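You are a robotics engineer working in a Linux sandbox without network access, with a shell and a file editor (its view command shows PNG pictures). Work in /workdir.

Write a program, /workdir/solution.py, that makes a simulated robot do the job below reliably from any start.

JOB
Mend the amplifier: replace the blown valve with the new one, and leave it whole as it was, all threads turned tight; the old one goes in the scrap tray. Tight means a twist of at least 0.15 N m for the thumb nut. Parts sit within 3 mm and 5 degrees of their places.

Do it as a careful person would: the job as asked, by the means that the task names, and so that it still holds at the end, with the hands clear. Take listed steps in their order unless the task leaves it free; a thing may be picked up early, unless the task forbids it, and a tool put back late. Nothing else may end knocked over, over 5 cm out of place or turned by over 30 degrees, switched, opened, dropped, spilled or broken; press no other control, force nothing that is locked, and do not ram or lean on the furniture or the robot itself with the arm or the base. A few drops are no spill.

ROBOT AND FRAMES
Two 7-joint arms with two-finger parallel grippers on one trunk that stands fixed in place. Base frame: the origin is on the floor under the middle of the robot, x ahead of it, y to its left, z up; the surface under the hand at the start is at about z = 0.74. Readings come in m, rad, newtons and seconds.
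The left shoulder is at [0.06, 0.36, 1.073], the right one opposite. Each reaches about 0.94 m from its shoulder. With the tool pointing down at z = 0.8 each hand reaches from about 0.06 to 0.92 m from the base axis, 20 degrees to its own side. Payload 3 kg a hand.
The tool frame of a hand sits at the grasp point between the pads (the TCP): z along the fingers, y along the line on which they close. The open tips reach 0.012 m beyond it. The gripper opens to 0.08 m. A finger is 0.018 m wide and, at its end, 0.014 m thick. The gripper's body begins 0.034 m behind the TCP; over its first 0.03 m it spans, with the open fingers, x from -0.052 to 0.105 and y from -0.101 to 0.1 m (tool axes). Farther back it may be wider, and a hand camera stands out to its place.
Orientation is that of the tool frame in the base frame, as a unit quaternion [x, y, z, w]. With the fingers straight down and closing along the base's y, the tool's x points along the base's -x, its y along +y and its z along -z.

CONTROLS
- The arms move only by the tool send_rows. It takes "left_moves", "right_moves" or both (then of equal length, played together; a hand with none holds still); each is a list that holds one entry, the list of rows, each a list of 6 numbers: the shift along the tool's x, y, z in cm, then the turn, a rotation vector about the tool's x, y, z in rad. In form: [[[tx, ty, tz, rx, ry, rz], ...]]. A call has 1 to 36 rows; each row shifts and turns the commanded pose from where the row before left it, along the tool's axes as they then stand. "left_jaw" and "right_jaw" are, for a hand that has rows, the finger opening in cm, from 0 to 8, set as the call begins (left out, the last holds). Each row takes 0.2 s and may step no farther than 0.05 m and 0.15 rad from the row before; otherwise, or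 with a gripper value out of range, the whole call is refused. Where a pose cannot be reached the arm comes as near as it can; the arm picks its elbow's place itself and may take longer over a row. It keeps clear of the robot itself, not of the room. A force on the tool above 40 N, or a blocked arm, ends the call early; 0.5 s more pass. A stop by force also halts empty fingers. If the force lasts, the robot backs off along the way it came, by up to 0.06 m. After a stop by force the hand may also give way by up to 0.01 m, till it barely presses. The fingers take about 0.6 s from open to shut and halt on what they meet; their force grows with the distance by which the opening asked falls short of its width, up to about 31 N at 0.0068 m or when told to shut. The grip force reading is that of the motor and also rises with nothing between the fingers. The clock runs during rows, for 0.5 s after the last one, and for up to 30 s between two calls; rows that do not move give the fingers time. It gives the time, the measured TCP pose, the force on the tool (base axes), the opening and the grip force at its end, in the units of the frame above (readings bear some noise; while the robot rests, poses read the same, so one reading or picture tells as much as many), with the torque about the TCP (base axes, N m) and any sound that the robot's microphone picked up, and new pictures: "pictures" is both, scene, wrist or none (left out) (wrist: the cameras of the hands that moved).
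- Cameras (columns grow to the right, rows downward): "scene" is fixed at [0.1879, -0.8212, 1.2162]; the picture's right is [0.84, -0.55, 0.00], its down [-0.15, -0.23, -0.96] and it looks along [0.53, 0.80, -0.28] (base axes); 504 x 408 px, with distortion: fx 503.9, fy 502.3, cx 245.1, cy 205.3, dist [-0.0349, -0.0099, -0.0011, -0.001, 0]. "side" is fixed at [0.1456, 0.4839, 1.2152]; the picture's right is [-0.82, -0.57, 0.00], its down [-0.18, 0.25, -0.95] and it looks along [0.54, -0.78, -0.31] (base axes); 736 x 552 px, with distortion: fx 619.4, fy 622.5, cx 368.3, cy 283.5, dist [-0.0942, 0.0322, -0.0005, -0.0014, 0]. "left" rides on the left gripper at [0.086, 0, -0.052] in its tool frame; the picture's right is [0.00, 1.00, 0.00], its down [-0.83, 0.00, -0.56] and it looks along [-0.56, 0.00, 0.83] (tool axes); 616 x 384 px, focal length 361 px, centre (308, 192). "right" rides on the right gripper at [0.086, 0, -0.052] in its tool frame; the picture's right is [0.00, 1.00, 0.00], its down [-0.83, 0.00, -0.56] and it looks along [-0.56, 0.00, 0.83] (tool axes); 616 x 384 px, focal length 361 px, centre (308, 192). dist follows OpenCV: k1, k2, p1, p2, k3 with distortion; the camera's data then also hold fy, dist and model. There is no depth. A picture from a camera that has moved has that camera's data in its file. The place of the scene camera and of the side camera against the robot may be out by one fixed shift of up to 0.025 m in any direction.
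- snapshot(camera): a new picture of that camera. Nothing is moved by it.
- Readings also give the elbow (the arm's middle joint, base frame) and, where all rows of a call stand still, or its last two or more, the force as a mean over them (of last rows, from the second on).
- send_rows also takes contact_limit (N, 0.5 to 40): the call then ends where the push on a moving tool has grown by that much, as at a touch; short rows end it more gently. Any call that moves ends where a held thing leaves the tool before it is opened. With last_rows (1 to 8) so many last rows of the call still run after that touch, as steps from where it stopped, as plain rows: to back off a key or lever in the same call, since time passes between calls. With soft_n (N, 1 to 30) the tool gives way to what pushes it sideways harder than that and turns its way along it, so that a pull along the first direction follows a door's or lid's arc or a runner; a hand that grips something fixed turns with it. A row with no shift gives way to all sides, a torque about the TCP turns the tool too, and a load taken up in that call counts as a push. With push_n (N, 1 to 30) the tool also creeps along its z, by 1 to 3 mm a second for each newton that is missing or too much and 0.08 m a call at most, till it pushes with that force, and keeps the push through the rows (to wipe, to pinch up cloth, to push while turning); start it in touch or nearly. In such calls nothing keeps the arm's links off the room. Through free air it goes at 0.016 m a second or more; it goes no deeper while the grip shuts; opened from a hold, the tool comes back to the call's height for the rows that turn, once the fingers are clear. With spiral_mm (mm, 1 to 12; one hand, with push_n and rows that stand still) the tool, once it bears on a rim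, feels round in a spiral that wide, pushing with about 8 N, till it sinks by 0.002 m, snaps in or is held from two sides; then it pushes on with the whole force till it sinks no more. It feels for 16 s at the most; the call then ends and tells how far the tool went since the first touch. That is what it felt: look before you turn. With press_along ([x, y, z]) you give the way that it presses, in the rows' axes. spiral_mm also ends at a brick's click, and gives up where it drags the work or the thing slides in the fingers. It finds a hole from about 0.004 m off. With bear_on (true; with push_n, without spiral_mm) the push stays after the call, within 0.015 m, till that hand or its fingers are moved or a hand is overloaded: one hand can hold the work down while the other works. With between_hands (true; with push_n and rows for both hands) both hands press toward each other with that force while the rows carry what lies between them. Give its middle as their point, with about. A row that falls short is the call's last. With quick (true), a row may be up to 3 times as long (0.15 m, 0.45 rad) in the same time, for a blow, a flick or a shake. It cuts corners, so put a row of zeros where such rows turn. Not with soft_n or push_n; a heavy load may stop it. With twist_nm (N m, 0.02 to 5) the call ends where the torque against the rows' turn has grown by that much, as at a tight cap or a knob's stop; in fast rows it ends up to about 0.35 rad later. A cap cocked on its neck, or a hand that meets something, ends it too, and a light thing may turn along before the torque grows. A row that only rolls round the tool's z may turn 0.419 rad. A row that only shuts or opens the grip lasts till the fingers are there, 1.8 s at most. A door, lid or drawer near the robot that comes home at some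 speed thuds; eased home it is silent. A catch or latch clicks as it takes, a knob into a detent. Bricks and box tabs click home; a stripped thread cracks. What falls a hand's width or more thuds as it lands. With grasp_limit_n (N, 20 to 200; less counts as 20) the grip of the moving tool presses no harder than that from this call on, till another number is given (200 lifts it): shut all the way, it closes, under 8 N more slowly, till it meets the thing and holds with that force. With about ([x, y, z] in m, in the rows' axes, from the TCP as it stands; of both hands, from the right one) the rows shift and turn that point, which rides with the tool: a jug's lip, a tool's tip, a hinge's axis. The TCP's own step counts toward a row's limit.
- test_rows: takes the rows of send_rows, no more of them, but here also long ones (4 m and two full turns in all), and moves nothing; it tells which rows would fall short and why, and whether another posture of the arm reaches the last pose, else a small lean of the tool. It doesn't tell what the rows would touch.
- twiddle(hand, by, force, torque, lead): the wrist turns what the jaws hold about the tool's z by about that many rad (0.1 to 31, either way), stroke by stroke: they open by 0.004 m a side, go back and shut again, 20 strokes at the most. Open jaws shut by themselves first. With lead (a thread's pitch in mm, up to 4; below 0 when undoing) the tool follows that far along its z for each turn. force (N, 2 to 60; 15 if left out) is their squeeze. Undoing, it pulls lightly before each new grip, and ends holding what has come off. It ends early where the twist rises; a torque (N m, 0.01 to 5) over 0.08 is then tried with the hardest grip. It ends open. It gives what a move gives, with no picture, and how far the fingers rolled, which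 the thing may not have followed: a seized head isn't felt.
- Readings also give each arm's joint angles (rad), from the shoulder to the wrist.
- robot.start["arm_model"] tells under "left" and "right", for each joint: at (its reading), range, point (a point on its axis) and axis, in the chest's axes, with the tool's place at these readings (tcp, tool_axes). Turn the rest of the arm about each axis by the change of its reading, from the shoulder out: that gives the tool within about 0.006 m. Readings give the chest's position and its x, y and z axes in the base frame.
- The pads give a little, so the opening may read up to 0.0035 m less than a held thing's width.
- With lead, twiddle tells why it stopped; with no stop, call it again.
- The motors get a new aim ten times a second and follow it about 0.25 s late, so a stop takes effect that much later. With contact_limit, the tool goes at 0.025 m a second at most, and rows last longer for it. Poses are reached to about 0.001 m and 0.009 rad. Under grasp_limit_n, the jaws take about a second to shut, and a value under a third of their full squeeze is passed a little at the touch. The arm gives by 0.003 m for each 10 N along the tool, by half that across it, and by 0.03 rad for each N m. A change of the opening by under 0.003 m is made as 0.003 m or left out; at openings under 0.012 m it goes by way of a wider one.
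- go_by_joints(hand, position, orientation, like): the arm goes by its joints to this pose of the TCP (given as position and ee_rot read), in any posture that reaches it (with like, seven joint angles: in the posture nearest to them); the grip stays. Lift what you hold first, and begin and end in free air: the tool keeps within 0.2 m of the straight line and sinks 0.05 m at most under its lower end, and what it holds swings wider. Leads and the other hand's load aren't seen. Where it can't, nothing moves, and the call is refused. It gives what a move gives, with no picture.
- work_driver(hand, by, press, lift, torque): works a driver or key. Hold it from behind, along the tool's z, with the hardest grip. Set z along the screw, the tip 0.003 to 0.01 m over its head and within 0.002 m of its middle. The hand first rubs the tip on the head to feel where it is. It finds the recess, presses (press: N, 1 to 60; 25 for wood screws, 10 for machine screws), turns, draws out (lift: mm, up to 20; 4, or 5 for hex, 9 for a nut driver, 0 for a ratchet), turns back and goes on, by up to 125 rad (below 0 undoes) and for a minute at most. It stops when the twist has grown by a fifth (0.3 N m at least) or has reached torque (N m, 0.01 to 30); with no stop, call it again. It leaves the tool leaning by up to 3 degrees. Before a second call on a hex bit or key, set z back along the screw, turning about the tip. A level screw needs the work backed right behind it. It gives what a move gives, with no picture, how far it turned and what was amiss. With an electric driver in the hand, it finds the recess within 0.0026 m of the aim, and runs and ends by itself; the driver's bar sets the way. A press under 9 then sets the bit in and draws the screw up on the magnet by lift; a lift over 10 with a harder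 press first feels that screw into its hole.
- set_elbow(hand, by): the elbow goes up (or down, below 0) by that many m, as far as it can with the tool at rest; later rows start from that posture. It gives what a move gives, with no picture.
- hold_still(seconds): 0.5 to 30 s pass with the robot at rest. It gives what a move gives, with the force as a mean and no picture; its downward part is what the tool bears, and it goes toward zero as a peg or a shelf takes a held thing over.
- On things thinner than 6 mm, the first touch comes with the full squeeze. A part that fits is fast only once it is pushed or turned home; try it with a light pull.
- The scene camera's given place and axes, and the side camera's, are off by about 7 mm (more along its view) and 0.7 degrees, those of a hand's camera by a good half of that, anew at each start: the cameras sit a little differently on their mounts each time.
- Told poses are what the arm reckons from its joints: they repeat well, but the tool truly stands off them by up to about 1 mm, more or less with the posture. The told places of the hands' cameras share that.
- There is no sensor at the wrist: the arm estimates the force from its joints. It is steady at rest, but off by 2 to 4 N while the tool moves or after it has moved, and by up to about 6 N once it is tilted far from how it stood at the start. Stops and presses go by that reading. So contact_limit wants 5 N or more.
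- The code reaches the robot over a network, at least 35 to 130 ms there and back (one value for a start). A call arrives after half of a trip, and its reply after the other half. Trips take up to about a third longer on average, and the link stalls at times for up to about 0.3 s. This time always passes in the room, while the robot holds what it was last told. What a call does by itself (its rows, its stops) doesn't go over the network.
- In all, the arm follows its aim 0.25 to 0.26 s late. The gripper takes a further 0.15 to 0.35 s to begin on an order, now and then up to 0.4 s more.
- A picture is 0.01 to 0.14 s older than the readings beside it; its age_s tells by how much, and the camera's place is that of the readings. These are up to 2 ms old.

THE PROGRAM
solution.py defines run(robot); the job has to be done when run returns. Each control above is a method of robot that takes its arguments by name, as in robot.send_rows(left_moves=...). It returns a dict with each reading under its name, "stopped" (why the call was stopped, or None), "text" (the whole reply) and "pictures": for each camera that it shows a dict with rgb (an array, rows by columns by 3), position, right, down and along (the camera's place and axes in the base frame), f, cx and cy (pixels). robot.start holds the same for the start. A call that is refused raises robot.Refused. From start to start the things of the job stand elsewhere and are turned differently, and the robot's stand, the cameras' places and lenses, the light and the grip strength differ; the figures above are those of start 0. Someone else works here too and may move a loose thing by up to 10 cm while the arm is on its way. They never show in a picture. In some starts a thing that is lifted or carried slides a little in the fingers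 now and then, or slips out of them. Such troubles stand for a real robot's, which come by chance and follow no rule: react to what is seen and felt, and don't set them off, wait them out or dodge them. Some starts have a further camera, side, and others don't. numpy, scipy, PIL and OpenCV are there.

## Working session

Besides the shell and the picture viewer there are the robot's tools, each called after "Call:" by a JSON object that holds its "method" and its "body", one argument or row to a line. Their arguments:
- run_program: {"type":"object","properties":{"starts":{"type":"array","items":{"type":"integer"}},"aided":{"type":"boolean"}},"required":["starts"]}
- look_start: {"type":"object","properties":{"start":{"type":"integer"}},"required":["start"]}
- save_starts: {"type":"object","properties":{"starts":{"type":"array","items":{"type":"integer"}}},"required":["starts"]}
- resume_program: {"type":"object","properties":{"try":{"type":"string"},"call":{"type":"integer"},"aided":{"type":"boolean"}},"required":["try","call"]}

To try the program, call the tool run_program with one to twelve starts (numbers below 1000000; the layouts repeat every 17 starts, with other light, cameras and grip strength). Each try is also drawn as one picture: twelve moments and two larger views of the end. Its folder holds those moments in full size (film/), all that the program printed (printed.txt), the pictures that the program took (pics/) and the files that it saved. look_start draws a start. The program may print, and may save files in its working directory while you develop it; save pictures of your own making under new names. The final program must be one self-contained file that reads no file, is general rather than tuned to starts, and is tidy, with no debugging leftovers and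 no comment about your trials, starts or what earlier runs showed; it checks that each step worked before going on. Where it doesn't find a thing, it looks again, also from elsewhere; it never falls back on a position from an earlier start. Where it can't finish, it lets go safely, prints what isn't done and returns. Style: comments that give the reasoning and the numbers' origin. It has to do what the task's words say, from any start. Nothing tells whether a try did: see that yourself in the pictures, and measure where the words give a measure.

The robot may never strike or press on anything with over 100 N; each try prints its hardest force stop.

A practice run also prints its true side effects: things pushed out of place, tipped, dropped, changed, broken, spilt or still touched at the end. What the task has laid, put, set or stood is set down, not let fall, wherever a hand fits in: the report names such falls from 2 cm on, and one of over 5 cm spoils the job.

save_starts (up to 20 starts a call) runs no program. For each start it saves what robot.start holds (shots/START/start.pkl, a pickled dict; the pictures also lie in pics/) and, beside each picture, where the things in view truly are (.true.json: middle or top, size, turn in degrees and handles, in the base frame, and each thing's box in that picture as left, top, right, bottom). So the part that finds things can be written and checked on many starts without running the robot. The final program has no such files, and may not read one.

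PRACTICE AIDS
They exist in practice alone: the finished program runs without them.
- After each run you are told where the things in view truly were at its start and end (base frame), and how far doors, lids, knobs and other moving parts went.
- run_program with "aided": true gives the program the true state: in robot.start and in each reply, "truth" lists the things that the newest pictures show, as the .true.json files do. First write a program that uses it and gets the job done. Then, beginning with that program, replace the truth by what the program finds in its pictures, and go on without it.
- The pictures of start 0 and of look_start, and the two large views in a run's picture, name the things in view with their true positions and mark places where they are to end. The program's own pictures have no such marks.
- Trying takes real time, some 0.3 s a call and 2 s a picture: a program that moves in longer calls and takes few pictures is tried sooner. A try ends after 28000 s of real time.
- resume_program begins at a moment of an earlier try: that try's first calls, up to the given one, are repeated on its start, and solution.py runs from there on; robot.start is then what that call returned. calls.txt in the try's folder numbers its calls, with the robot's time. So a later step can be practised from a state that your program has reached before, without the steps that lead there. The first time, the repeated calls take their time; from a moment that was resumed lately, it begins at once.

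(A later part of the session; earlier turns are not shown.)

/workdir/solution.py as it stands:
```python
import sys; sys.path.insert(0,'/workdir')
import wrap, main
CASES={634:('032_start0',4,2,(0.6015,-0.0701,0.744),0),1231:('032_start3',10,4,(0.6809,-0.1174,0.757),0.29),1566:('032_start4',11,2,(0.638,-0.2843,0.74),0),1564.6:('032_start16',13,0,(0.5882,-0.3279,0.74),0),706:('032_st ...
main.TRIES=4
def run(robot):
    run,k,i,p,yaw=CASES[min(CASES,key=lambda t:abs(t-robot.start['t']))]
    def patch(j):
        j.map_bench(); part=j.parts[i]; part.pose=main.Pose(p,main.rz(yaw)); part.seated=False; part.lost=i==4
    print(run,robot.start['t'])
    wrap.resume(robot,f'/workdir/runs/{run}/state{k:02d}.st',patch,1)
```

```bash
cd /workdir && sed -n 860,1280p main.py
```

```text
                out.append((view.project(at(x[6 + 2 * i:], top)) - pixel) / 0.5)
            return np.concatenate(out)

        def sight(pose):
            """Add a picture and solve anew; gives the middling miss in pixels."""
            with contextlib.suppress(Trouble):  # a picture from as near as the arm gets will do
                hand.travel(pose, jaw=0.08)
            view = hand.look()
            for i, p in enumerate(tops):
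                for found in search(view, NUT, p - NUT.height * UP, 0.025, count=1):
                    found = fit([view], NUT.edges, found, (0.005, 0.005, 0.01, 0, 0, 0))
                    if found.support > 0.7:
                        sightings.append((view, i, view.project(found(NUT.height * UP))))
            if not sightings:
                raise Trouble("the cage's nuts are not where they were seen")
            x = least_squares(misses, np.r_[hand.mount, tops[:, :2].ravel()], x_scale=0.001, loss="soft_l1").x
            hand.mount, tops[:, :2] = x[:6], x[6:].reshape(2, 2)
            return 0.5 * np.median(abs(misses(x)[7:]))

        self.use(hand)
        for swing, distance in ((0, 0.26), (0.8, 0.26), (-0.8, 0.26), (0, 0.18)):
            miss = sight(watching(tops.mean(0), self.amp.yaw + swing, distance))
        for p, swing in itertools.product(tops, (-2.1, -0.7, 0.7, 2.1)):
            if hand.distance(p) < REACH:
                miss = sight(tool(p + 0.045 * UP, hand.easy_yaw(p) + swing))
        if len(sightings) < 8 or miss > 1 or abs(apart(*tops) - 2 * STUD_Y) > 0.003:
            raise Trouble(f"the {hand.name} camera's pictures of the nuts do not agree")
        hand.amp = self.amp_frame(*tops)
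        panel = self.see_panel(hand)
        hand.panel = panel and hand.amp.inv() @ panel

    def see_panel(self, hand):
        views = list(self.views(hand, hand.amp((FRONT, 0, 0.03)), hand.amp.yaw, ((0.3, 0.36, 0.8), (-0.3, 0.36, 0.8))))
        return search_panel(views, hand.amp) if len(views) == 2 else None

    def follow_amp(self, hand):
        """If the amplifier has been shifted, shift all that is known of it likewise."""
        panel = hand.panel and self.see_panel(hand)
        motion = panel and panel @ (hand.amp @ hand.panel).inv()
        if motion and max(apart(p, motion(p)) for p in hand.amp(PANEL)) > 0.002:  # less may be the pictures' noise
            for owner in (self, *self.hands):
                owner.amp = owner.amp and motion @ owner.amp
            for part in self.parts:
                if part.seated:
                    part.pose = motion @ part.pose

    def map_bench(self):
        """Tell the bench from the drop before it; what stands on it unknown may be 0.11 m tall."""
        # Behind its edge all is bench, and a gap of up to 0.2 m in that edge is a thing on it.
        bench = np.maximum.accumulate(cv2.morphologyEx(self.bare.astype(np.uint8), cv2.MORPH_CLOSE, np.ones((1, 41))))
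        self.inland = cv2.distanceTransform(bench, cv2.DIST_L2, 5) * CELL
        # Where things stand so thick that no bench shows, it is taken to run on as before the amplifier.
        bench = bench | bench[:, self.cells(self.amp.p[None])[1]]
        unknown = bench * ~self.bare * (self.distances(self.obstacles()) > 0.04)
        unknown = cv2.morphologyEx(unknown, cv2.MORPH_OPEN, np.ones((5, 5)))[::3, ::3] > 0
        x, y = self.X[::3, ::3][unknown], self.Y[::3, ::3][unknown]
        self.clutter = np.vstack([np.c_[x, y, np.full(len(x), BENCH + z)] for z in (0.03, 0.07, 0.11)])

    def cells(self, points):
        cells = np.round((points[:, :2] - [self.X[0, 0], self.Y[0, 0]]) / CELL).astype(int)
        return tuple(np.clip(cells, 0, np.array(self.X.shape) - 1).T)

    def distances(self, points):
        """Each cell's level distance from the nearest of the points."""
        empty = np.ones(self.X.shape, np.uint8)
        empty[self.cells(points)] = 0
        return cv2.distanceTransform(empty, cv2.DIST_L2, 5) * CELL

    def free_spot(self, part, holder=None):
        """Bare bench near a part's seat, in reach, away from the edge, and with room for the gripper."""
        home = self.amp(part.seat.p)
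        waiting = [other for other in self.parts if other.spot and other is not part]
        # The cage is off the amplifier only while its own nuts lie still, so it is not in the gripper's way there.
        solids = [o.solid * [1, 1, 0] if o is self.cage and part in self.cage_nuts else o.solid for o in waiting]
        points = np.vstack([self.obstacles(part), self.clutter, *(o.spot(solid) for o, solid in zip(waiting, solids))])
        room = np.minimum(cv2.distanceTransform(self.bare.astype(np.uint8), cv2.DIST_L2, 5) * CELL, self.inland - 0.03)
        room = np.minimum(room, self.distances(points) - 0.005)
        if part is self.cage:  # so tall a thing must leave the gripper's half width free round the others
            others = [self.tray.pose.p, self.spare.pose.p, *(o.spot.p for o in waiting if o not in self.cage_nuts)]
            room = np.minimum(room, self.distances(np.array(others)) - 0.105)
        ranges = {hand: np.hypot(self.X - hand.shoulder[0], self.Y - hand.shoulder[1]) for hand in self.hands}
        fitters = [self.nearest(home), *(hand for hand in self.hands if hand.amp and hand.distance(home) < REACH)]
        stretch = np.maximum(np.min([ranges[hand] for hand in fitters], 0), ranges.get(holder, 0))
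        cramp = np.minimum(*ranges.values())
        open_ = (cramp > NEAR) & (stretch < REACH + 0.025 * (part is not self.cage))
        tall = self.distances(points[points[:, 2] > BENCH + 0.045])  # from what reaches up to the gripper's body
        body = block(0.2, 0.056, 0) if part is self.retainer else block(0.08, 0.08, 0)
        choices = []
        for yaw in self.amp.yaw + (np.arange(-1, 3) * PI / 4 if part.face.period else np.zeros(1)):
            margin = least_under(room, part.solid, yaw)
            merit = np.minimum(margin, 0.025) - 0.1 * np.hypot(self.X - home[0], self.Y - home[1]) - 0.002 * abs(yaw)
            # Someone may move it farther off, or nearer, or up to something tall.
            merit -= 0.5 * np.maximum(np.maximum(stretch - REACH, NEAR - cramp) + 0.07, 0)
            merit -= 0.3 * np.maximum(0.08 - least_under(tall, body, yaw), 0) * (part is not self.cage)
            merit += 0.2 * np.minimum(self.inland, 0.15) * (part in self.nuts)  # a nut that slips may roll
            fits = open_ & (margin > 0.005) & (tall > 0.055)
            choices += [(merit[i, j], self.X[i, j], self.Y[i, j], yaw) for i, j in 2 * np.argwhere(fits[::2, ::2])]
        best = None
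        for merit, x, y, yaw in sorted(choices, reverse=True):
            if best and merit < best.merit:
                break
            spot = Pose((x, y, BENCH), rz(yaw))
            hand = holder or self.nearest(spot.p, home)
            grips = part.grips[::3 if part in self.nuts else 1]
            free = np.array([self.grip_room(hand, spot @ grip, part, points) > 0.01 for grip in grips])
            # A nut is best gripped twice, crosswise.
            spot.merit = merit - 0.05 * (part in self.nuts and not any(free & np.roll(free, len(free) // 4)))
            if any(free) and (not best or spot.merit > best.merit):
                best = spot
        if not best:
            raise Trouble(f"there is no room for the {part.name}")
        return best

    def plan_spots(self):
        """Whichever part chooses first may crowd out the others, so several orders are compared."""
        plans = []
        for order in itertools.permutations(([self.cage], [self.retainer], self.nuts)):
            for part in self.parts:
                part.spot = None
            with contextlib.suppress(Trouble):
                # The retainer and its nut choose once more, since they have to reckon with the cage's spot.
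                for part in itertools.chain(*order, [self.retainer, self.retainer_nut]):
                    part.spot = self.free_spot(part)
                plans.append({part: part.spot for part in self.parts if part.spot})
        if not plans:
            raise Trouble("there is no room on the bench for the parts")
        for part, spot in max(plans, key=lambda plan: sum(spot.merit for spot in plan.values())).items():
            part.spot = spot

    def carry(self, hand, goal):
        """Take a load to a pose by a way that stays over the bench, so that a slip cannot end on the floor."""
        def over_bench(a, b):
            return self.inland[self.cells(np.linspace(a[:2], b[:2], 20))].min() > 0.04

        start, via = hand.aim.p, None
        if not over_bench(start, goal.p):
            corners = sorted(zip(self.X[::4, ::4].flat, self.Y[::4, ::4].flat),
                             key=lambda p: apart(start, p) + apart(p, goal.p))
            via = next((p for p in corners[:400] if over_bench(start, p) and over_bench(p, goal.p)), None)
        hand.travel(goal, via=via)

    def prepare(self):
        self.survey()
        near, far = sorted(self.hands, key=lambda hand: hand.distance(self.amp.p))
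        self.calibrate(near)
        self.amp = near.amp
        for part in self.parts:
            if part.seated:
                part.pose = self.amp @ part.seat
        if min(far.distance(part.pose.p) for part in self.cage_nuts) < REACH:
            with contextlib.suppress(Trouble):  # the nearer hand may well do it alone
                self.calibrate(far)
        self.map_bench()
        self.plan_spots()

    # -- finding a part

    def sight(self, view, part, radius):
        """The part's pose in a picture, within radius of where it was, or None."""
        was = part.pose
        if not part.face:
            found = search_spare(view, was.p, radius) if part is self.spare and was.p[2] < BENCH + 0.03 else []
            found += [f for f in [upright_valve(view, was)] if f.support > 0.55]  # the hand may shade the holder
            return Pose(found[0].p, was.R) if found else None
        if part.face.period:
            return search_oblong(view, part.face, was, radius)
        found = self.search_part(view, part, was.p, radius)
        if found:
            part.face = found[0].face
        return found[0] if found else None

    def search_part(self, view, part, centre, radius):
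        """Which way up a loose nut lies is only sure from close by, where it is looked at last."""
        if part not in self.nuts:
            return search(view, part.face, centre, radius)
        found = [pose for face in ((NUT,) if part.seated else (NUT, UPTURNED))
                 for pose in search(view, face, centre, radius) if not self.is_other_nut(part, pose)]
        return sorted(found, key=lambda pose: 0.07 * (pose.face is UPTURNED) - pose.support)

    def is_other_nut(self, part, pose):
        return part in self.nuts and any(n is not part and apart(pose.p, n.pose.p) < 0.015 for n in self.nuts)

    def watch(self, hand, target, yaw, distance, slant=None):
        """A picture of the target from this far, or from as much farther as keeps the gripper clear."""
        points = np.vstack([self.obstacles(), self.clutter])
        slant = slant or (0.36 if hand.load else 0.59)  # a load covers the picture's middle
        while hand.clearance(watching(target, yaw, distance, slant), 0.08, points) < 0.02:
            distance += 0.02
        hand.travel(watching(target, yaw, distance, slant), jaw=None if hand.load else 0.08)
        return hand.look()

    def views(self, hand, target, yaw, stands):
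        """Pictures from those of the stands (a swing round the target, a distance) that are in reach."""
        for swing, *stand in stands:
            with contextlib.suppress(Trouble):
                yield self.watch(hand, target, yaw + swing, *stand)

    def locate(self, hand, part, yaw):
        """Look where the part was; failing that from higher up, and then from other sides."""
        stands = (0, 0.33), *((swing, 0.4) for swing in (0, 1.2, -1.2, 2.4, -2.4))
        radii = 0.04, 0.16, 0.2, 0.2, 0.3, 0.3
        for view, radius in zip(self.views(hand, part.pose(part.top * UP), yaw, stands), radii):
            found = self.sight(view, part, radius)
            if found:
                part.pose = found
                return
        part.lost = part is not self.tray
        raise Trouble(f"the {part.name} is not to be found")

    def triangulate(self, hand, part, target, distance, radius, heights):
        """The part's pose by pictures from three sides, wherever among these heights it stands, or None."""
        stands = [(swing, distance) for swing in (0, 0.9, -0.9, 1.8, -1.8, 2.7)]
        views = list(itertools.islice(self.views(hand, target, hand.easy_yaw(target), stands), 3))
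        slopes = (0, 0.27, -0.27) if part is self.retainer else (0,)  # one of its ends may lie on the tray's rim
        guesses = []
        for centre in (at(target, z) for z in heights if views):
            if part.face:
                guesses += [(pose.face.edges, pose) for view in views
                            for pose in self.search_part(view, part, centre, radius)[:2]]
            else:
                guesses.append((valve_edges, Pose(centre)))
        play = 0.005, 0.005, 0.005, 0.05, 0.05, 0.05
        found = [fit(views, edges, pose @ Pose(R=turn([slope, 0, 0])), play, reaches=(8, 5, 3, 2))
                 for edges, pose in guesses for slope in slopes]
        found = [f for f in found if f.support > (part.face or NUT).proof and not self.is_other_nut(part, f)]
        return max(found, key=lambda f: f.support, default=None)

    def find_fallen(self, hand, part):
        """Find a part that has slipped, at whatever height it came to rest."""
        was = part.pose
        heights = np.arange(BENCH, was.p[2] + 0.005, 0.008)
        for distance, radius in ((0.33, 0.08), (0.42, 0.25)):
            pose = self.triangulate(hand, part, at(was.p, BENCH + 0.05), distance, radius, heights)
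            if pose and part in self.nuts:  # from afar, one that lies boss up passes for an upright one 4 mm lower
                pose = self.triangulate(hand, part, pose.p, 0.17, 0.012, pose.p[2] + 0.004 * np.arange(-1, 2)) or pose
            if pose:
                # The views give the height to 2 mm; what it may lie on gives it exactly.
                floors = BENCH + np.array([0, TRAY_FLOOR, CHASSIS_TOP, CAGE_TOP, part.seat.p[2]])
                floor = floors[abs(floors - pose.p[2]).argmin()]
                period = part.face.period if part.face else 0
                part.pose = Pose(at(pose.p, floor if abs(floor - pose.p[2]) < 0.003 else max(pose.p[2], BENCH)),
                                 rz(was.yaw + (wrap(pose.yaw - was.yaw, period) if period else 0)))
                if part is self.retainer and abs(pose.R[2, 1]) > 0.1:
                    self.drag(hand, part, self.obstacles(part))
                    raise Trouble(f"the {part.name} lay aslant")
                # A nut that has dropped over its stud may have caught the thread.
                part.seated = part in self.nuts and np.linalg.norm(self.amp(part.seat(THREAD * UP)) - pose.p) < 0.004
                part.lost, part.risen = False, THREAD
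                return
        raise Trouble(f"the {part.name} fell and is not to be found")

    # -- taking and putting

    def hand_for(self, part, goal):
        """The hand that holds a part, or else the one that best reaches it and its goal."""
        if self.active.load:
            return self.active
        if part.lost:
            self.find_fallen(self.use(self.nearest(part.pose.p, goal.p)), part)
        hand = self.nearest(part.pose.p, goal.p)
        if part.spot and not part.seated and not hand.reaches(part.pose.p):  # the other hand is to pass it on
            hand = next((other for other in self.hands if other.reaches(part.pose.p)), hand)
        return self.use(hand)

    def take(self, part, goal):
        """Get a part into a hand, from wherever it is by now; gives that hand."""
        hand = self.hand_for(part, goal)
        if hand.load:
            return hand
        if not part.seated:
            self.fetch(hand, part, goal)
            if part.face is UPTURNED:
                self.turn_over(hand, part)
                raise Trouble(f"the {part.name} lay upside down")
            if part.spot and hand is not self.nearest(goal.p) and not (hand.amp and hand.reaches(goal.p)):
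                part.spot = self.free_spot(part, hand)
                self.set_down(hand, part)
                raise Trouble(f"the {part.name} had to be passed on to the other hand")
        elif part in self.nuts:
            self.unscrew(hand, part)
        else:
            self.take_off_seat(hand, part)
        return hand

    def fetch(self, hand, part, goal):
        """Pick up a loose part, in a grip that also suits its goal."""
        for _ in range(4):
            self.locate(hand, part, (part.pose @ self.choose_grip(hand, part, part.pose)).yaw)
            if part is self.spare:
                self.read_mark(hand, part)
            grip = self.choose_grip(hand, part, part.pose, part.pose.turned(PI / 2) if part in self.nuts else goal)
            if self.make_room(hand, part, part.pose @ grip):
                continue
            self.hover(hand, part, grip)
            found = self.sight(hand.look(), part, 0.012)
            if found:  # or else it has been moved meanwhile
                part.pose = found
                if self.close_on(hand, part, grip) and (part not in self.nuts or self.grip_across(hand, part, grip)):
                    return self.lift(hand, part)
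        part.lost = True
        raise Trouble(f"could not pick up the {part.name}")

    def make_room(self, hand, part, grip):
        """Drag a flat part away from what keeps the gripper off it; tells whether it did.

        What is taken for clutter may be flat, or a shadow, so failing that the hand may go down there by feel.
        """
        known = self.obstacles(part)
        for points in (np.vstack([known, self.clutter]), known):
            room = self.grip_room(hand, grip, part, points)
            if room > 0.006:  # things are known to about 4 mm
                return False
            if part.top < 0.02 and self.drag(hand, part, points):
                return True
        if room <= 0:
            raise Trouble(f"there is no room for the gripper at the {part.name}")
        return False

    def drag(self, hand, part, points):
        """Wipe a part along under the shut fingers, if there is a way to; rubber holds it better than the bench."""
        for press, way in self.drags(hand, part, points):
            hand.travel(press.raised(0.04), jaw=0, exact=True)
            if hand.lower(press, 0.004, limit=7) < 0.012:  # a sloping top is met early
                rows = [[0] * 6] * 6 + hand.line(hand.aim, hand.aim.shifted(way), 0.006)  # the push builds up first
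                hand.send(rows, push_n=7, press_along=(-UP @ hand.aim.R).tolist())
                part.pose = part.pose.shifted(way)
            hand.move(hand.aim.raised(0.05), 0.015)
            return True
        return False

    def drags(self, hand, part, points):
        """Poses in which the shut fingers press on a part's top, each with a free way to where it can be gripped."""
        start = part.pose
        points = points[(points[:, 2] > start.p[2] + 0.002) & (np.hypot(*(points - start.p).T[:2]) < 0.4)]
        beside = KDTree(points[points[:, 2] < start.p[2] + part.top + 0.005, :2])
        spine = start(np.outer(np.linspace(-1, 1, 9), (0, part.face.radius - part.width / 2, 0)))[:, :2]
        # A hand that leans away from a tall thing presses with its tips' lower edge; the leans end
        # where the camera (-0.5) or the plug (0.7) is 1 cm over the bench.
        presses = [tool(start(part.top * UP), yaw, lean) @ Pose((0.009 * np.sign(lean) + x, 0, -0.012))
                   for lean in (0, -0.25, 0.35, -0.5, 0.7) for x in (0, -0.005, 0.005)
                   for yaw in hand.easy_yaw(start.p) + np.array(sorted(range(-10, 11), key=abs)) * PI / 12]
        presses = [press for press in presses if hand.clearance(press, 0, points) > 0.002]
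        for length, angle in itertools.product((0.045, 0.07, 0.1, 0.15), np.arange(24) * PI / 12):
            steps = np.linspace((0, 0, 0), rz(angle) @ (length, 0, 0), 9)
            gaps = [beside.query(spine + step[:2])[0].min() - part.width / 2 for step in steps]
            end = start.shifted(steps[-1])
            if min(gaps) < min(gaps[0] - 0.001, 0.004) or self.inland[self.cells(end.p[None])] < 0.04:
                continue  # it would run into something, or come near the bench's edge
            if hand.reaches(end.p) and any(self.grip_room(hand, end @ g, part, points) > 0.012 for g in part.grips):
                for press in presses:
                    if all(hand.clearance(press.shifted(step), 0, points) > 0.002 for step in steps[::-2]):
                        yield press, steps[-1]

    def grip_across(self, hand, part, grip):
        """Take the nut anew from the side: the pads centre it to 0.3 mm, a picture along them only to 1.5 mm."""
        grip = grip.turned(PI / 2)
        if self.grip_room(hand, part.pose @ grip, part, self.obstacles(part)) < 0.004:
            return True
        self.release(hand, part, part.pose)
        self.hover(hand, part, grip)
        return self.close_on(hand, part, grip)

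    def turn_over(self, giver, part):
        """Right a nut that is held boss up: the other hand takes it from its far side and stands it on the bench.

        The hands meet level and crosswise, midway between the shoulders, over the amplifier's
        front, and so high that the wrists (0.11 m thick) clear all that stands there.
        """
        taker = next(hand for hand in self.hands if hand is not giver)
        part.spot = self.free_spot(part, taker)
        meeting = np.array([self.amp.p[0] - 0.15, 0, BENCH + 0.35])
        starts = {hand: tool(meeting + [0, 0.22 * hand.side, 0], yaw) for hand, yaw in zip(self.hands, (0, PI / 2))}
        level = {hand: Pose(meeting, turn([-hand.side * PI / 2, 0, 0]) @ starts[hand].R) for hand in self.hands}
        self.carry(giver, starts[giver])
        taker.travel(starts[taker], jaw=part.jaw)
        try:
            for hand in (giver, taker):
                hand.move(level[hand].ahead(-0.06 * (hand is taker)), exact=True)
            self.check_hold(giver, part)
            grip = Pose((giver.pose @ part.held).p, level[taker].R)
            taker.move(grip.ahead(-0.03), 0.01, exact=True)
            taker.send(taker.line(taker.aim, grip, 0.004), contact_limit=8)
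            if abs(taker.grip(0) - part.width) > 0.003:
                taker.grip(part.jaw)
                raise Trouble(f"the other hand did not get hold of the {part.name}")
            giver.load, self.active, part.face = None, taker, NUT
            giver.grip(part.jaw)
            self.note_hold(taker, part, taker.pose @ part.grips[0].inv())
        finally:
            for hand in sorted(self.hands, key=lambda hand: bool(hand.load)):
                hand.move(hand.aim.ahead(-0.06), 0.015)
                hand.move(starts[hand])
        self.set_down(self.use(taker), part)

    def take_off_seat(self, hand, part):
        part.pose = Pose(hand.amp(part.seat.p), part.pose.R)
        grip = self.choose_grip(hand, part, part.pose)
        self.hover(hand, part, grip)
        if not self.close_on(hand, part, grip):
            raise Trouble(f"could not take hold of the {part.name}")
        self.lift(hand, part)

    @staticmethod
    def hover(hand, part, grip):
        hand.travel(part.pose @ grip.level(part.top + 0.04), jaw=part.jaw)

    def close_on(self, hand, part, grip):
        """From just above the part: go down, shut the fingers, and tell whether they hold it."""
        grip = part.pose @ grip
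        hand.move(grip.level(hand.aim.p[2]), jaw=part.jaw, exact=True)
        high = hand.lower(grip, step=0.008, limit=8)
        if high < 0.003 and abs(hand.grip(0) - part.width) < 0.003:
            # The pads have drawn it to their middle.
            part.pose = Pose(hand.pose(hand.pose.inv()(part.pose.p) * [1, 0, 1]), part.pose.R)
            return True
        if high > part.top:  # something unknown is under an end of the gripper, so it is to come another way
            ends = hand.pose([(0, 0.09, -0.034), (0, -0.09, -0.034), (0.09, 0, -0.034)])
            self.clutter = np.vstack([self.clutter, ends])
        hand.grip(part.jaw)
        hand.move(hand.aim.raised(0.05), 0.015)
        return False
```

```bash
cd /workdir && sed -n 1280,1690p main.py
```

```text
        return False

    def note_hold(self, hand, part, pose):
        """Look how a part that has just been gripped, at about this pose, sits in the fingers."""
        view = hand.look()
        # One picture cannot tell a shift along the pads from one in height: a nut's height is the less sure.
        play = (0, 0, 0.002, 0, 0, 0) if part in self.nuts else (0.003, 0.001, 0, 0, 0, 0.02)
        part.held = hand.pose.inv() @ fit([view], part.edges, hand.pose, play, hand.pose.inv() @ pose, (12, 6, 3, 2))
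        part.first_held, part.first_seen = part.held, self.seen_in_hand(view, hand, part)
        hand.load, part.pose, part.seated = part, None, False

    def lift(self, hand, part):
        """Raise the gripped part: slowly while it is on a stud or in a hole."""
        stood, seated, z = part.pose, part.seated, hand.pose.p[2]
        self.note_hold(hand, part, stood)
        hand.send(hand.line(hand.aim, hand.aim.raised(0.014), 0.002))
        if hand.pose.p[2] - z < 0.008:
            hand.send(hand.line(hand.aim, hand.aim.level(z), 0.002))
            self.release(hand, part, stood, seated)
            raise Trouble(f"the {part.name} does not come up")
        hand.move(hand.aim.level(z + part.clear), 0.015)

    @staticmethod
    def seen_in_hand(view, hand, part, slides=(0,)):
        """A part that hangs from the pads can only slide down; of fits that are about as good, the nearest counts."""
        play = 0.0002, 0.0005, 0.004, 0.01, 0.01, 0.01
        fits = [fit([view], part.edges, hand.pose.ahead(z), play, part.held, (6, 3, 2)) for z in slides]
        best = max(fits, key=lambda pose: pose.support - 10 * np.linalg.norm(pose.p - hand.pose(part.held.p)))
        pose = hand.pose.inv() @ best
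        pose.support = best.support
        return pose

    def check_hold(self, hand, part):
        """Look how the part sits by now, and tell whether that is plain; the model's own errors cancel out."""
        seen = self.seen_in_hand(hand.look(past_load=False), hand, part, 0.002 * np.arange(-1, 9))
        part.held = seen @ part.first_seen.inv() @ part.first_held
        return seen.support > 0.5 * part.first_seen.support

    @staticmethod
    def release(hand, part, pose, seated=False):
        hand.load, part.pose, part.seated = None, pose, seated
        hand.grip(part.jaw)
        hand.move(hand.aim.raised(0.045), 0.015)

    def put_aside(self, part):
        self.set_down(self.take(part, part.spot), part)

    def set_down(self, hand, part):
        """Stand the held part on its spot, and see that it stands there."""
        try:
            grip = part.spot @ self.choose_grip(hand, part, part.spot)
            spot = part.spot.turned(grip.yaw - (part.spot @ part.held.inv()).yaw)
            self.carry(hand, (spot @ part.held.inv()).raised(0.03))
            self.check_hold(hand, part)
            goal = spot @ part.held.inv()
            if hand.lower(goal.raised(0.018), step=0.008, limit=10) > 0.005 or hand.lower(goal, 0.008) > 0.01:
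                raise Trouble(f"something lies where the {part.name} was to wait")
        except Trouble:  # the next attempt is made elsewhere
            self.bare &= self.distances(part.spot.p[None]) > 0.04
            part.spot = self.free_spot(part, hand)
            raise
        self.release(hand, part, spot)
        if not self.sight(hand.look(), part, 0.012):
            self.locate(hand, part, goal.yaw)

    def bring_over_seat(self, hand, part, height):
        """Hold the part this high over its seat; gives the tool's pose with the part seated."""
        seat = hand.amp @ part.seat
        if part in self.nuts:
            seat = seat.turned(hand.easy_yaw(seat.p) - (seat @ part.held.inv()).yaw)
        self.carry(hand, (seat @ part.held.inv()).raised(max(height + 0.01, part.clear)))
        self.check_hold(hand, part)
        goal = seat @ part.held.inv()
        if part.clear > height + 0.02:
            hand.move(goal.raised(part.clear))
            if hand.lower(goal.raised(height + 0.004), step=0.01, limit=8) > 0.01:
                raise Trouble(f"the {part.name} meets something on its way down")
            self.check_hold(hand, part)
            goal = seat @ part.held.inv()
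        hand.move(goal.raised(height), 0.01, exact=True)
        return goal

    def put_back(self, part):
        """The retainer or the cage, over its studs and down to its seat."""
        hand = self.take(part, self.amp @ part.seat)
        for _ in range(2):
            goal = self.bring_over_seat(hand, part, 0.014)
            high = hand.lower(goal, 0.005)
            if high > 0.003:  # it rests on the tip of a stud
                hand.push(6, spiral_mm=3)
                high = hand.lower(Pose(at(hand.aim.p, goal.p[2]), hand.aim.R), 0.005)
            if high < 0.003:
                return self.release(hand, part, hand.amp @ part.seat, seated=True)
            hand.move(hand.aim.raised(0.015), 0.005)
        raise Trouble(f"the {part.name} does not go down onto its seat")

    # -- threads

    def straddle(self, hand, part):
        """Bring the open fingers round a nut on its stud."""
        part.pose = (hand.amp @ part.seat).raised(part.risen)
        grip = tool(part.pose(NUT.height * UP), hand.easy_yaw(part.pose.p))
        hand.travel(grip.raised(0.045), jaw=part.jaw, exact=True)
        if not self.sight(hand.look(), part, 0.01):
            part.lost = part.risen >= THREAD  # if it only rested there, it may have fallen off
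            raise Trouble(f"the {part.name} is not on its stud")
        if hand.lower(grip, step=0.008, limit=8) > 0.003:
            raise Trouble(f"the fingers do not get round the {part.name}")

    @staticmethod
    def regrip(hand, part, way):
        """Open, wind the wrist back for a stroke that does up (way 1) or undoes (-1), and shut."""
        hand.grip(part.jaw)
        top = hand.amp(part.seat.p) + (part.risen + NUT.height) * UP
        hand.send(hand.line(hand.aim, tool(top, hand.aim.yaw), 0.005), free=True)
        # The left arm's last joint counts the other way round.
        wind = -hand.side * (WRIST_MIDDLE - hand.read("joint angles")[6]) - way * STROKE / 2
        hand.send(hand.rolls(wind) or [[0] * 6], free=True)
        if abs(hand.grip(0) - part.width) > 0.003:
            raise Trouble(f"the {part.name} is not between the fingers")

    @staticmethod
    def stroke(hand, part, way):
        """Turn the gripped nut and follow it along its thread."""
        risen = np.clip(part.risen - way * STROKE / (2 * PI) * PITCH, 0, THREAD + 0.0005)
        half = hand.rolls(way * STROKE / 2)
        if hand.send(half + [[0, 0, 100 * (part.risen - risen), 0, 0, 0]] + half)["stopped"]:
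            raise Trouble(f"the hand met something while it turned the {part.name}")
        part.risen = risen

    @staticmethod
    def comes_away(hand):
        """Pull by 3 mm, which is 10 N on a thing that is fast."""
        z = hand.pose.p[2]
        hand.shift(0.003)
        if hand.pose.p[2] - z < 0.0013:
            hand.shift(-0.003)
            return False
        hand.shift(0.002)
        if hand.pose.p[2] - z > 0.003:
            return True
        hand.shift(-0.005)
        return False

    def unscrew(self, hand, part):
        self.straddle(hand, part)
        for _ in range(16):  # twice what the thread takes
            self.regrip(hand, part, -1)
            self.stroke(hand, part, -1)
            if part.risen > 0.7 * THREAD and self.comes_away(hand):
                part.pose, part.seated = Pose(at(part.pose.p, hand.pose.p[2] - NUT.height)), False
                return self.lift(hand, part)
        raise Trouble(f"the {part.name} does not come off")

    def put_on_stud(self, hand, part):
        """Bring the nut down over its stud's plain tip, till it rests on the thread."""
        rest = (hand.amp @ part.seat).raised(THREAD)
        for _ in range(2):
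            goal = self.bring_over_seat(hand, part, 0.014).raised(THREAD)
            high = hand.lower(goal, 0.003, step=0.001)
            if high > 0.002:  # it stands on the stud's tip
                hand.push(6, spiral_mm=3)
                high = hand.pose.p[2] - goal.p[2]
            if abs(high) < 0.002:
                break
            hand.move(hand.aim.raised(0.012), 0.005)
        else:
            raise Trouble(f"the {part.name} does not go onto its stud")
        if not self.check_hold(hand, part) or abs(hand.pose(part.held.p)[2] - rest.p[2]) > 0.002:
            raise Trouble(f"the stud has pushed the {part.name} aside")
        hand.load, part.pose, part.seated, part.risen = None, rest, True, THREAD

    def start_thread(self, hand, part):
        """Turn the nut till a pull does not lift it."""
        for _ in range(4):
            self.regrip(hand, part, 1)
            hand.shift(-0.0015)  # some 5 N, to make the thread catch
            self.stroke(hand, part, 1)
            hand.shift(0.0015)
            if not self.comes_away(hand):
                return
            hand.shift(-0.005)
            part.risen = THREAD
        part.seated = False  # it is to be taken up and put on anew
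        raise Trouble(f"the thread of the {part.name} does not catch")

    def do_up(self, part):
        seat = self.amp @ part.seat
        hand = self.hand_for(part, seat)
        if part.seated:
            self.straddle(hand, part)
        else:
            self.put_on_stud(self.take(part, seat), part)
        if part.risen >= THREAD:
            self.start_thread(hand, part)
        for _ in range(4):
            # The rest of the thread and one stroke more: on the seated nut the pads slide at about
            # 0.23 N m, so that stroke leaves it tight and cannot strip it.
            for _ in range(1 + math.ceil(part.risen / PITCH * 2 * PI / STROKE)):
                self.regrip(hand, part, 1)
                self.stroke(hand, part, 1)
            hand.grip(part.jaw)
            hand.move(tool(hand.amp(part.seat(NUT.height * UP)), hand.easy_yaw(seat.p)))
            reply = hand.call("twiddle", hand=hand.name, by=2, force=15, torque=0.16, lead=1000 * PITCH)
            hand.aim = hand.pose
            if "twist" in (reply["stopped"] or ""):
                break
        else:
            self.doubts.append(f"tighten the {part.name} (it was not felt to get tight)")
        self.release(hand, part, seat, seated=True)

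    # -- valves

    def pick_blown(self):
        """The leaflet says that the valve with the white top is the blown one."""
        hand = self.use(self.nearest(self.amp.p))
        stands = (0, 0.2), (0.5, 0.2), (-0.5, 0.2)
        for view in self.views(hand, hand.amp((0, 0, VALVE_SEAT + DOME[2])), hand.amp.yaw, stands):
            light = [dome_light(view, hand.amp @ part.seat) for part in (self.old, self.good)]
            if max(light) > 1.6 * min(light):
                if light[1] > light[0]:
                    self.old.seat, self.good.seat = self.good.seat, self.old.seat
                self.old.pose, self.good.pose = hand.amp @ self.old.seat, hand.amp @ self.good.seat
                self.spare.seat = self.old.seat
                return
        raise Trouble("neither valve has a whiter top than the other")

    def laying_poses(self, hand, part):
        """Tool poses that have a valve aslant with its foot on the tray's floor, the best first.

        The gripper is too thick to lay it flat. At 48 degrees it still clears the rim by 6 mm,
        and the valve's middle, 32 mm from its base's edge, is only 18 mm above where it will lie.
        """
        tray, points, lean = self.tray.pose, np.vstack([self.obstacles(self.tray), self.clutter]), math.radians(48)
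        middle = tray((0, 0, TRAY_FLOOR + 0.032 * math.cos(lean) + BASE_R * math.sin(lean)))
        outward = hand.bearing(tray.p)
        poses = []
        for swing in np.radians(np.arange(0, 360, 15)):
            way = tray.yaw + swing
            pose = tool((0, 0, 0), way + PI, lean)
            pose.p = middle + rz(way) @ [0.012, 0, 0] - pose(part.held((0, 0, 0.046)))  # it settles backward
            room = min(0.062 - 0.032 * abs(math.cos(swing)), 0.052 - 0.032 * abs(math.sin(swing))) - BASE_R
            gap = hand.clearance(pose, part.jaw, points)
            if gap > 0.005:
                poses.append((min(gap, 0.025) + room - 0.012 * abs(wrap(way - outward)), pose))
        return [pose for _, pose in sorted(poses, key=lambda x: -x[0])]

    def scrap_old(self):
        if not self.active.load:
            self.locate(self.use(self.nearest(self.tray.pose.p)), self.tray, 0)
        self.lay_in_tray(self.take(self.old, self.tray.pose), self.old)

    def lay_in_tray(self, hand, part):
        self.check_hold(hand, part)
        self.locate(hand, self.tray, hand.easy_yaw(self.tray.pose.p) - 1.5 * hand.side)
        allowed = 0.008
        for pose in self.laying_poses(hand, part):
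            upright, above = tool(at(pose.p, BENCH + 0.3), pose.yaw), pose.raised(0.14)
            hand.travel(upright)
            if not hand.in_reach(hand.line(hand.aim, above, 0.045) + hand.line(above, pose, 0.045)):
                continue
            hand.move(above)
            hand.lower(pose.raised(0.09), step=0.01, limit=8)
            there = search_oblong(hand.look(), TRAY, self.tray.pose, 0.012, slide=0)  # too little shows for more
            if there:
                hand.lower(pose.raised(0.015), step=0.01, limit=8)
            down = there and hand.lower(pose, 0.01) < allowed
            if down:
                hand.load = None
                hand.grip(part.jaw)
            hand.move(above, 0.025)
            hand.move(upright)
            if down:
                return
            if not there:
                raise Trouble("the tray has been moved")
            allowed = min(allowed + 0.006, 0.02)
        raise Trouble(f"the {part.name} does not get down to the tray's floor")

    def check_tray(self):
        """A valve that lies in the tray hides over a quarter of its red floor."""
        hand = self.use(self.nearest(self.tray.pose.p))
        self.locate(hand, self.tray, hand.easy_yaw(self.tray.pose.p))
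        view = hand.look()
        if view.sample(red(view), view.project(self.tray.pose(block(0.1, 0.08, 0) + TRAY_FLOOR * UP))).mean() > 0.88:
            self.doubts.append("lay the blown valve in the tray (it is not to be seen there)")

    def read_mark(self, hand, part):
        """Give the valve's pose the yaw of its mark, read at last from straight in front of it."""
        base, yaw = part.pose((0, 0, 0.025)), hand.amp.yaw
        for _ in range(3):
            for view in self.views(hand, base, yaw, [(swing, 0.22) for swing in (0, 1.3, -1.3, 2.6, -2.6)]):
                pose = upright_valve(view, part.pose)
                mark = mark_yaw(view, pose) if pose.support > 0.4 else None
                if mark is not None:
                    break
            else:
                break
            part.pose, yaw = Pose(pose.p, rz(mark)), mark
            if abs(wrap(mark - hand.aim.yaw)) < 0.35:
                return
        raise Trouble(f"the mark of the {part.name} is not to be seen")

    def push_home(self, hand):
        """Push harder step by step till the pins snap in, or at last hold against a pull."""
        if any("snap" in hand.push(force)["text"] for force in (12, 18, 24, 30)):
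            hand.push(1, 1.0)
            return True
        reply = hand.send(hand.line(hand.aim, hand.aim.raised(-0.014), 0.002), contact_limit=34)
        hand.push(1, 2.0)
        return "snap" in reply["text"] or not self.comes_away(hand)

    def plug_in(self, hand, part):
        for _ in range(2):
            goal = self.bring_over_seat(hand, part, 0.02)
            high = hand.lower(goal, 0.002)
            if high > 0.005:  # the spigot stands on the socket
                hand.push(8, spiral_mm=4)
                high = hand.pose.p[2] - goal.p[2]
            if high < 0.005 and self.push_home(hand):
                return self.release(hand, part, hand.amp @ part.seat, seated=True)
            hand.move(hand.aim.level(goal.p[2] + 0.022), 0.004)
        raise Trouble(f"the {part.name} does not go home")

    def fit_spare(self):
        """The key lets the valve in up to 12 degrees askew; 5 are allowed, so over 3 it is set anew."""
        part = self.spare
        for allowed in np.radians([3, 3, 5]):
            if not part.seated or abs(wrap(part.pose.yaw - self.amp.yaw)) > allowed:
                self.plug_in(self.take(part, self.amp @ part.seat), part)
            self.read_mark(self.active, part)
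            if abs(wrap(part.pose.yaw - self.amp.yaw)) < allowed:
                return
        raise Trouble(f"the mark of the {part.name} does not face the front")

    # -- all of it

    def steps(self):
        return [("find the parts", self.prepare),
                *((f"take off the {part.name}", functools.partial(self.put_aside, part))
                  for part in (*self.cage_nuts, self.cage, self.retainer_nut, self.retainer)),
                ("tell which valve is blown", self.pick_blown),
                ("lay the blown valve in the tray", self.scrap_old),
                ("see that it lies there", self.check_tray),
                ("fit the new valve", self.fit_spare),
                ("put the retainer back", functools.partial(self.put_back, self.retainer)),
                ("do up the retainer's nut", functools.partial(self.do_up, self.retainer_nut)),
                ("put the cage back", functools.partial(self.put_back, self.cage)),
                *((f"do up the {part.name}", functools.partial(self.do_up, part)) for part in self.cage_nuts)]

    def back_off(self):
        """Get the working hand out of whatever it was at."""
        hand = self.active
        hand.aim = hand.pose
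        if not hand.load:
            hand.grip(min(max(hand.read("opening") + 0.015, 0.04), 0.08))
        hand.send(hand.line(hand.aim, hand.aim.raised(0.05), 0.01), free=True)
        return hand

    def attempt(self, step):
        """A step goes on from the state that it finds, so after a mishap it is just taken up again."""
        mishap = None
        for _ in range(TRIES):
            try:
                if mishap:
                    hand = self.back_off()
                    if not isinstance(mishap, Slipped):
                        if hand.load and hand.load.spot:  # a fresh grip may help, and the view is freed
                            self.set_down(hand, hand.load)
                        self.follow_amp(hand)
                return step()
            except self.failures as failure:
                mishap = failure
        raise mishap

    def let_go_safely(self):
        """Put down what is still held: on its spot, or a valve in the tray, where it cannot roll away."""
        hand = self.active
        for _ in range(3):
            with contextlib.suppress(*self.failures):
                if self.back_off().load:
                    (self.set_down if hand.load.spot else self.lay_in_tray)(hand, hand.load)
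        if hand.load:  # failing that, on whatever is below, but not in mid-air
            if hand.send(hand.line(hand.aim, hand.aim.level(BENCH), 0.01), contact_limit=8)["stopped"]:
                self.release(hand, hand.load, hand.pose @ hand.load.held)

    def stand_clear(self):
        for hand in self.hands:
            with contextlib.suppress(*self.failures):  # on its way the hand has first gone up
                hand.travel(hand.rest)


def run(robot):
    job = Job(robot)
    steps = job.steps()
    try:
        while steps:
            job.attempt(steps[0][1])
            del steps[0]
    except job.failures as failure:
        print(f"Stopped: {failure}.")
        with contextlib.suppress(*job.failures):
            job.let_go_safely()
    job.stand_clear()
    undone = "; ".join(job.doubts + [name for name, _ in steps])
    print(f"Not done: {undone}." if undone else "The new valve is in, and the amplifier is closed and tight.")
```

```bash
cd /workdir && cp main.py solution.py && cp main.py main_042.py && python -c "import solution; print('ok')" && grep -n -i -E "trial|start [0-9]|run [0-9]|earlier run|debug|TODO" solution.py
```

```text
ok
```

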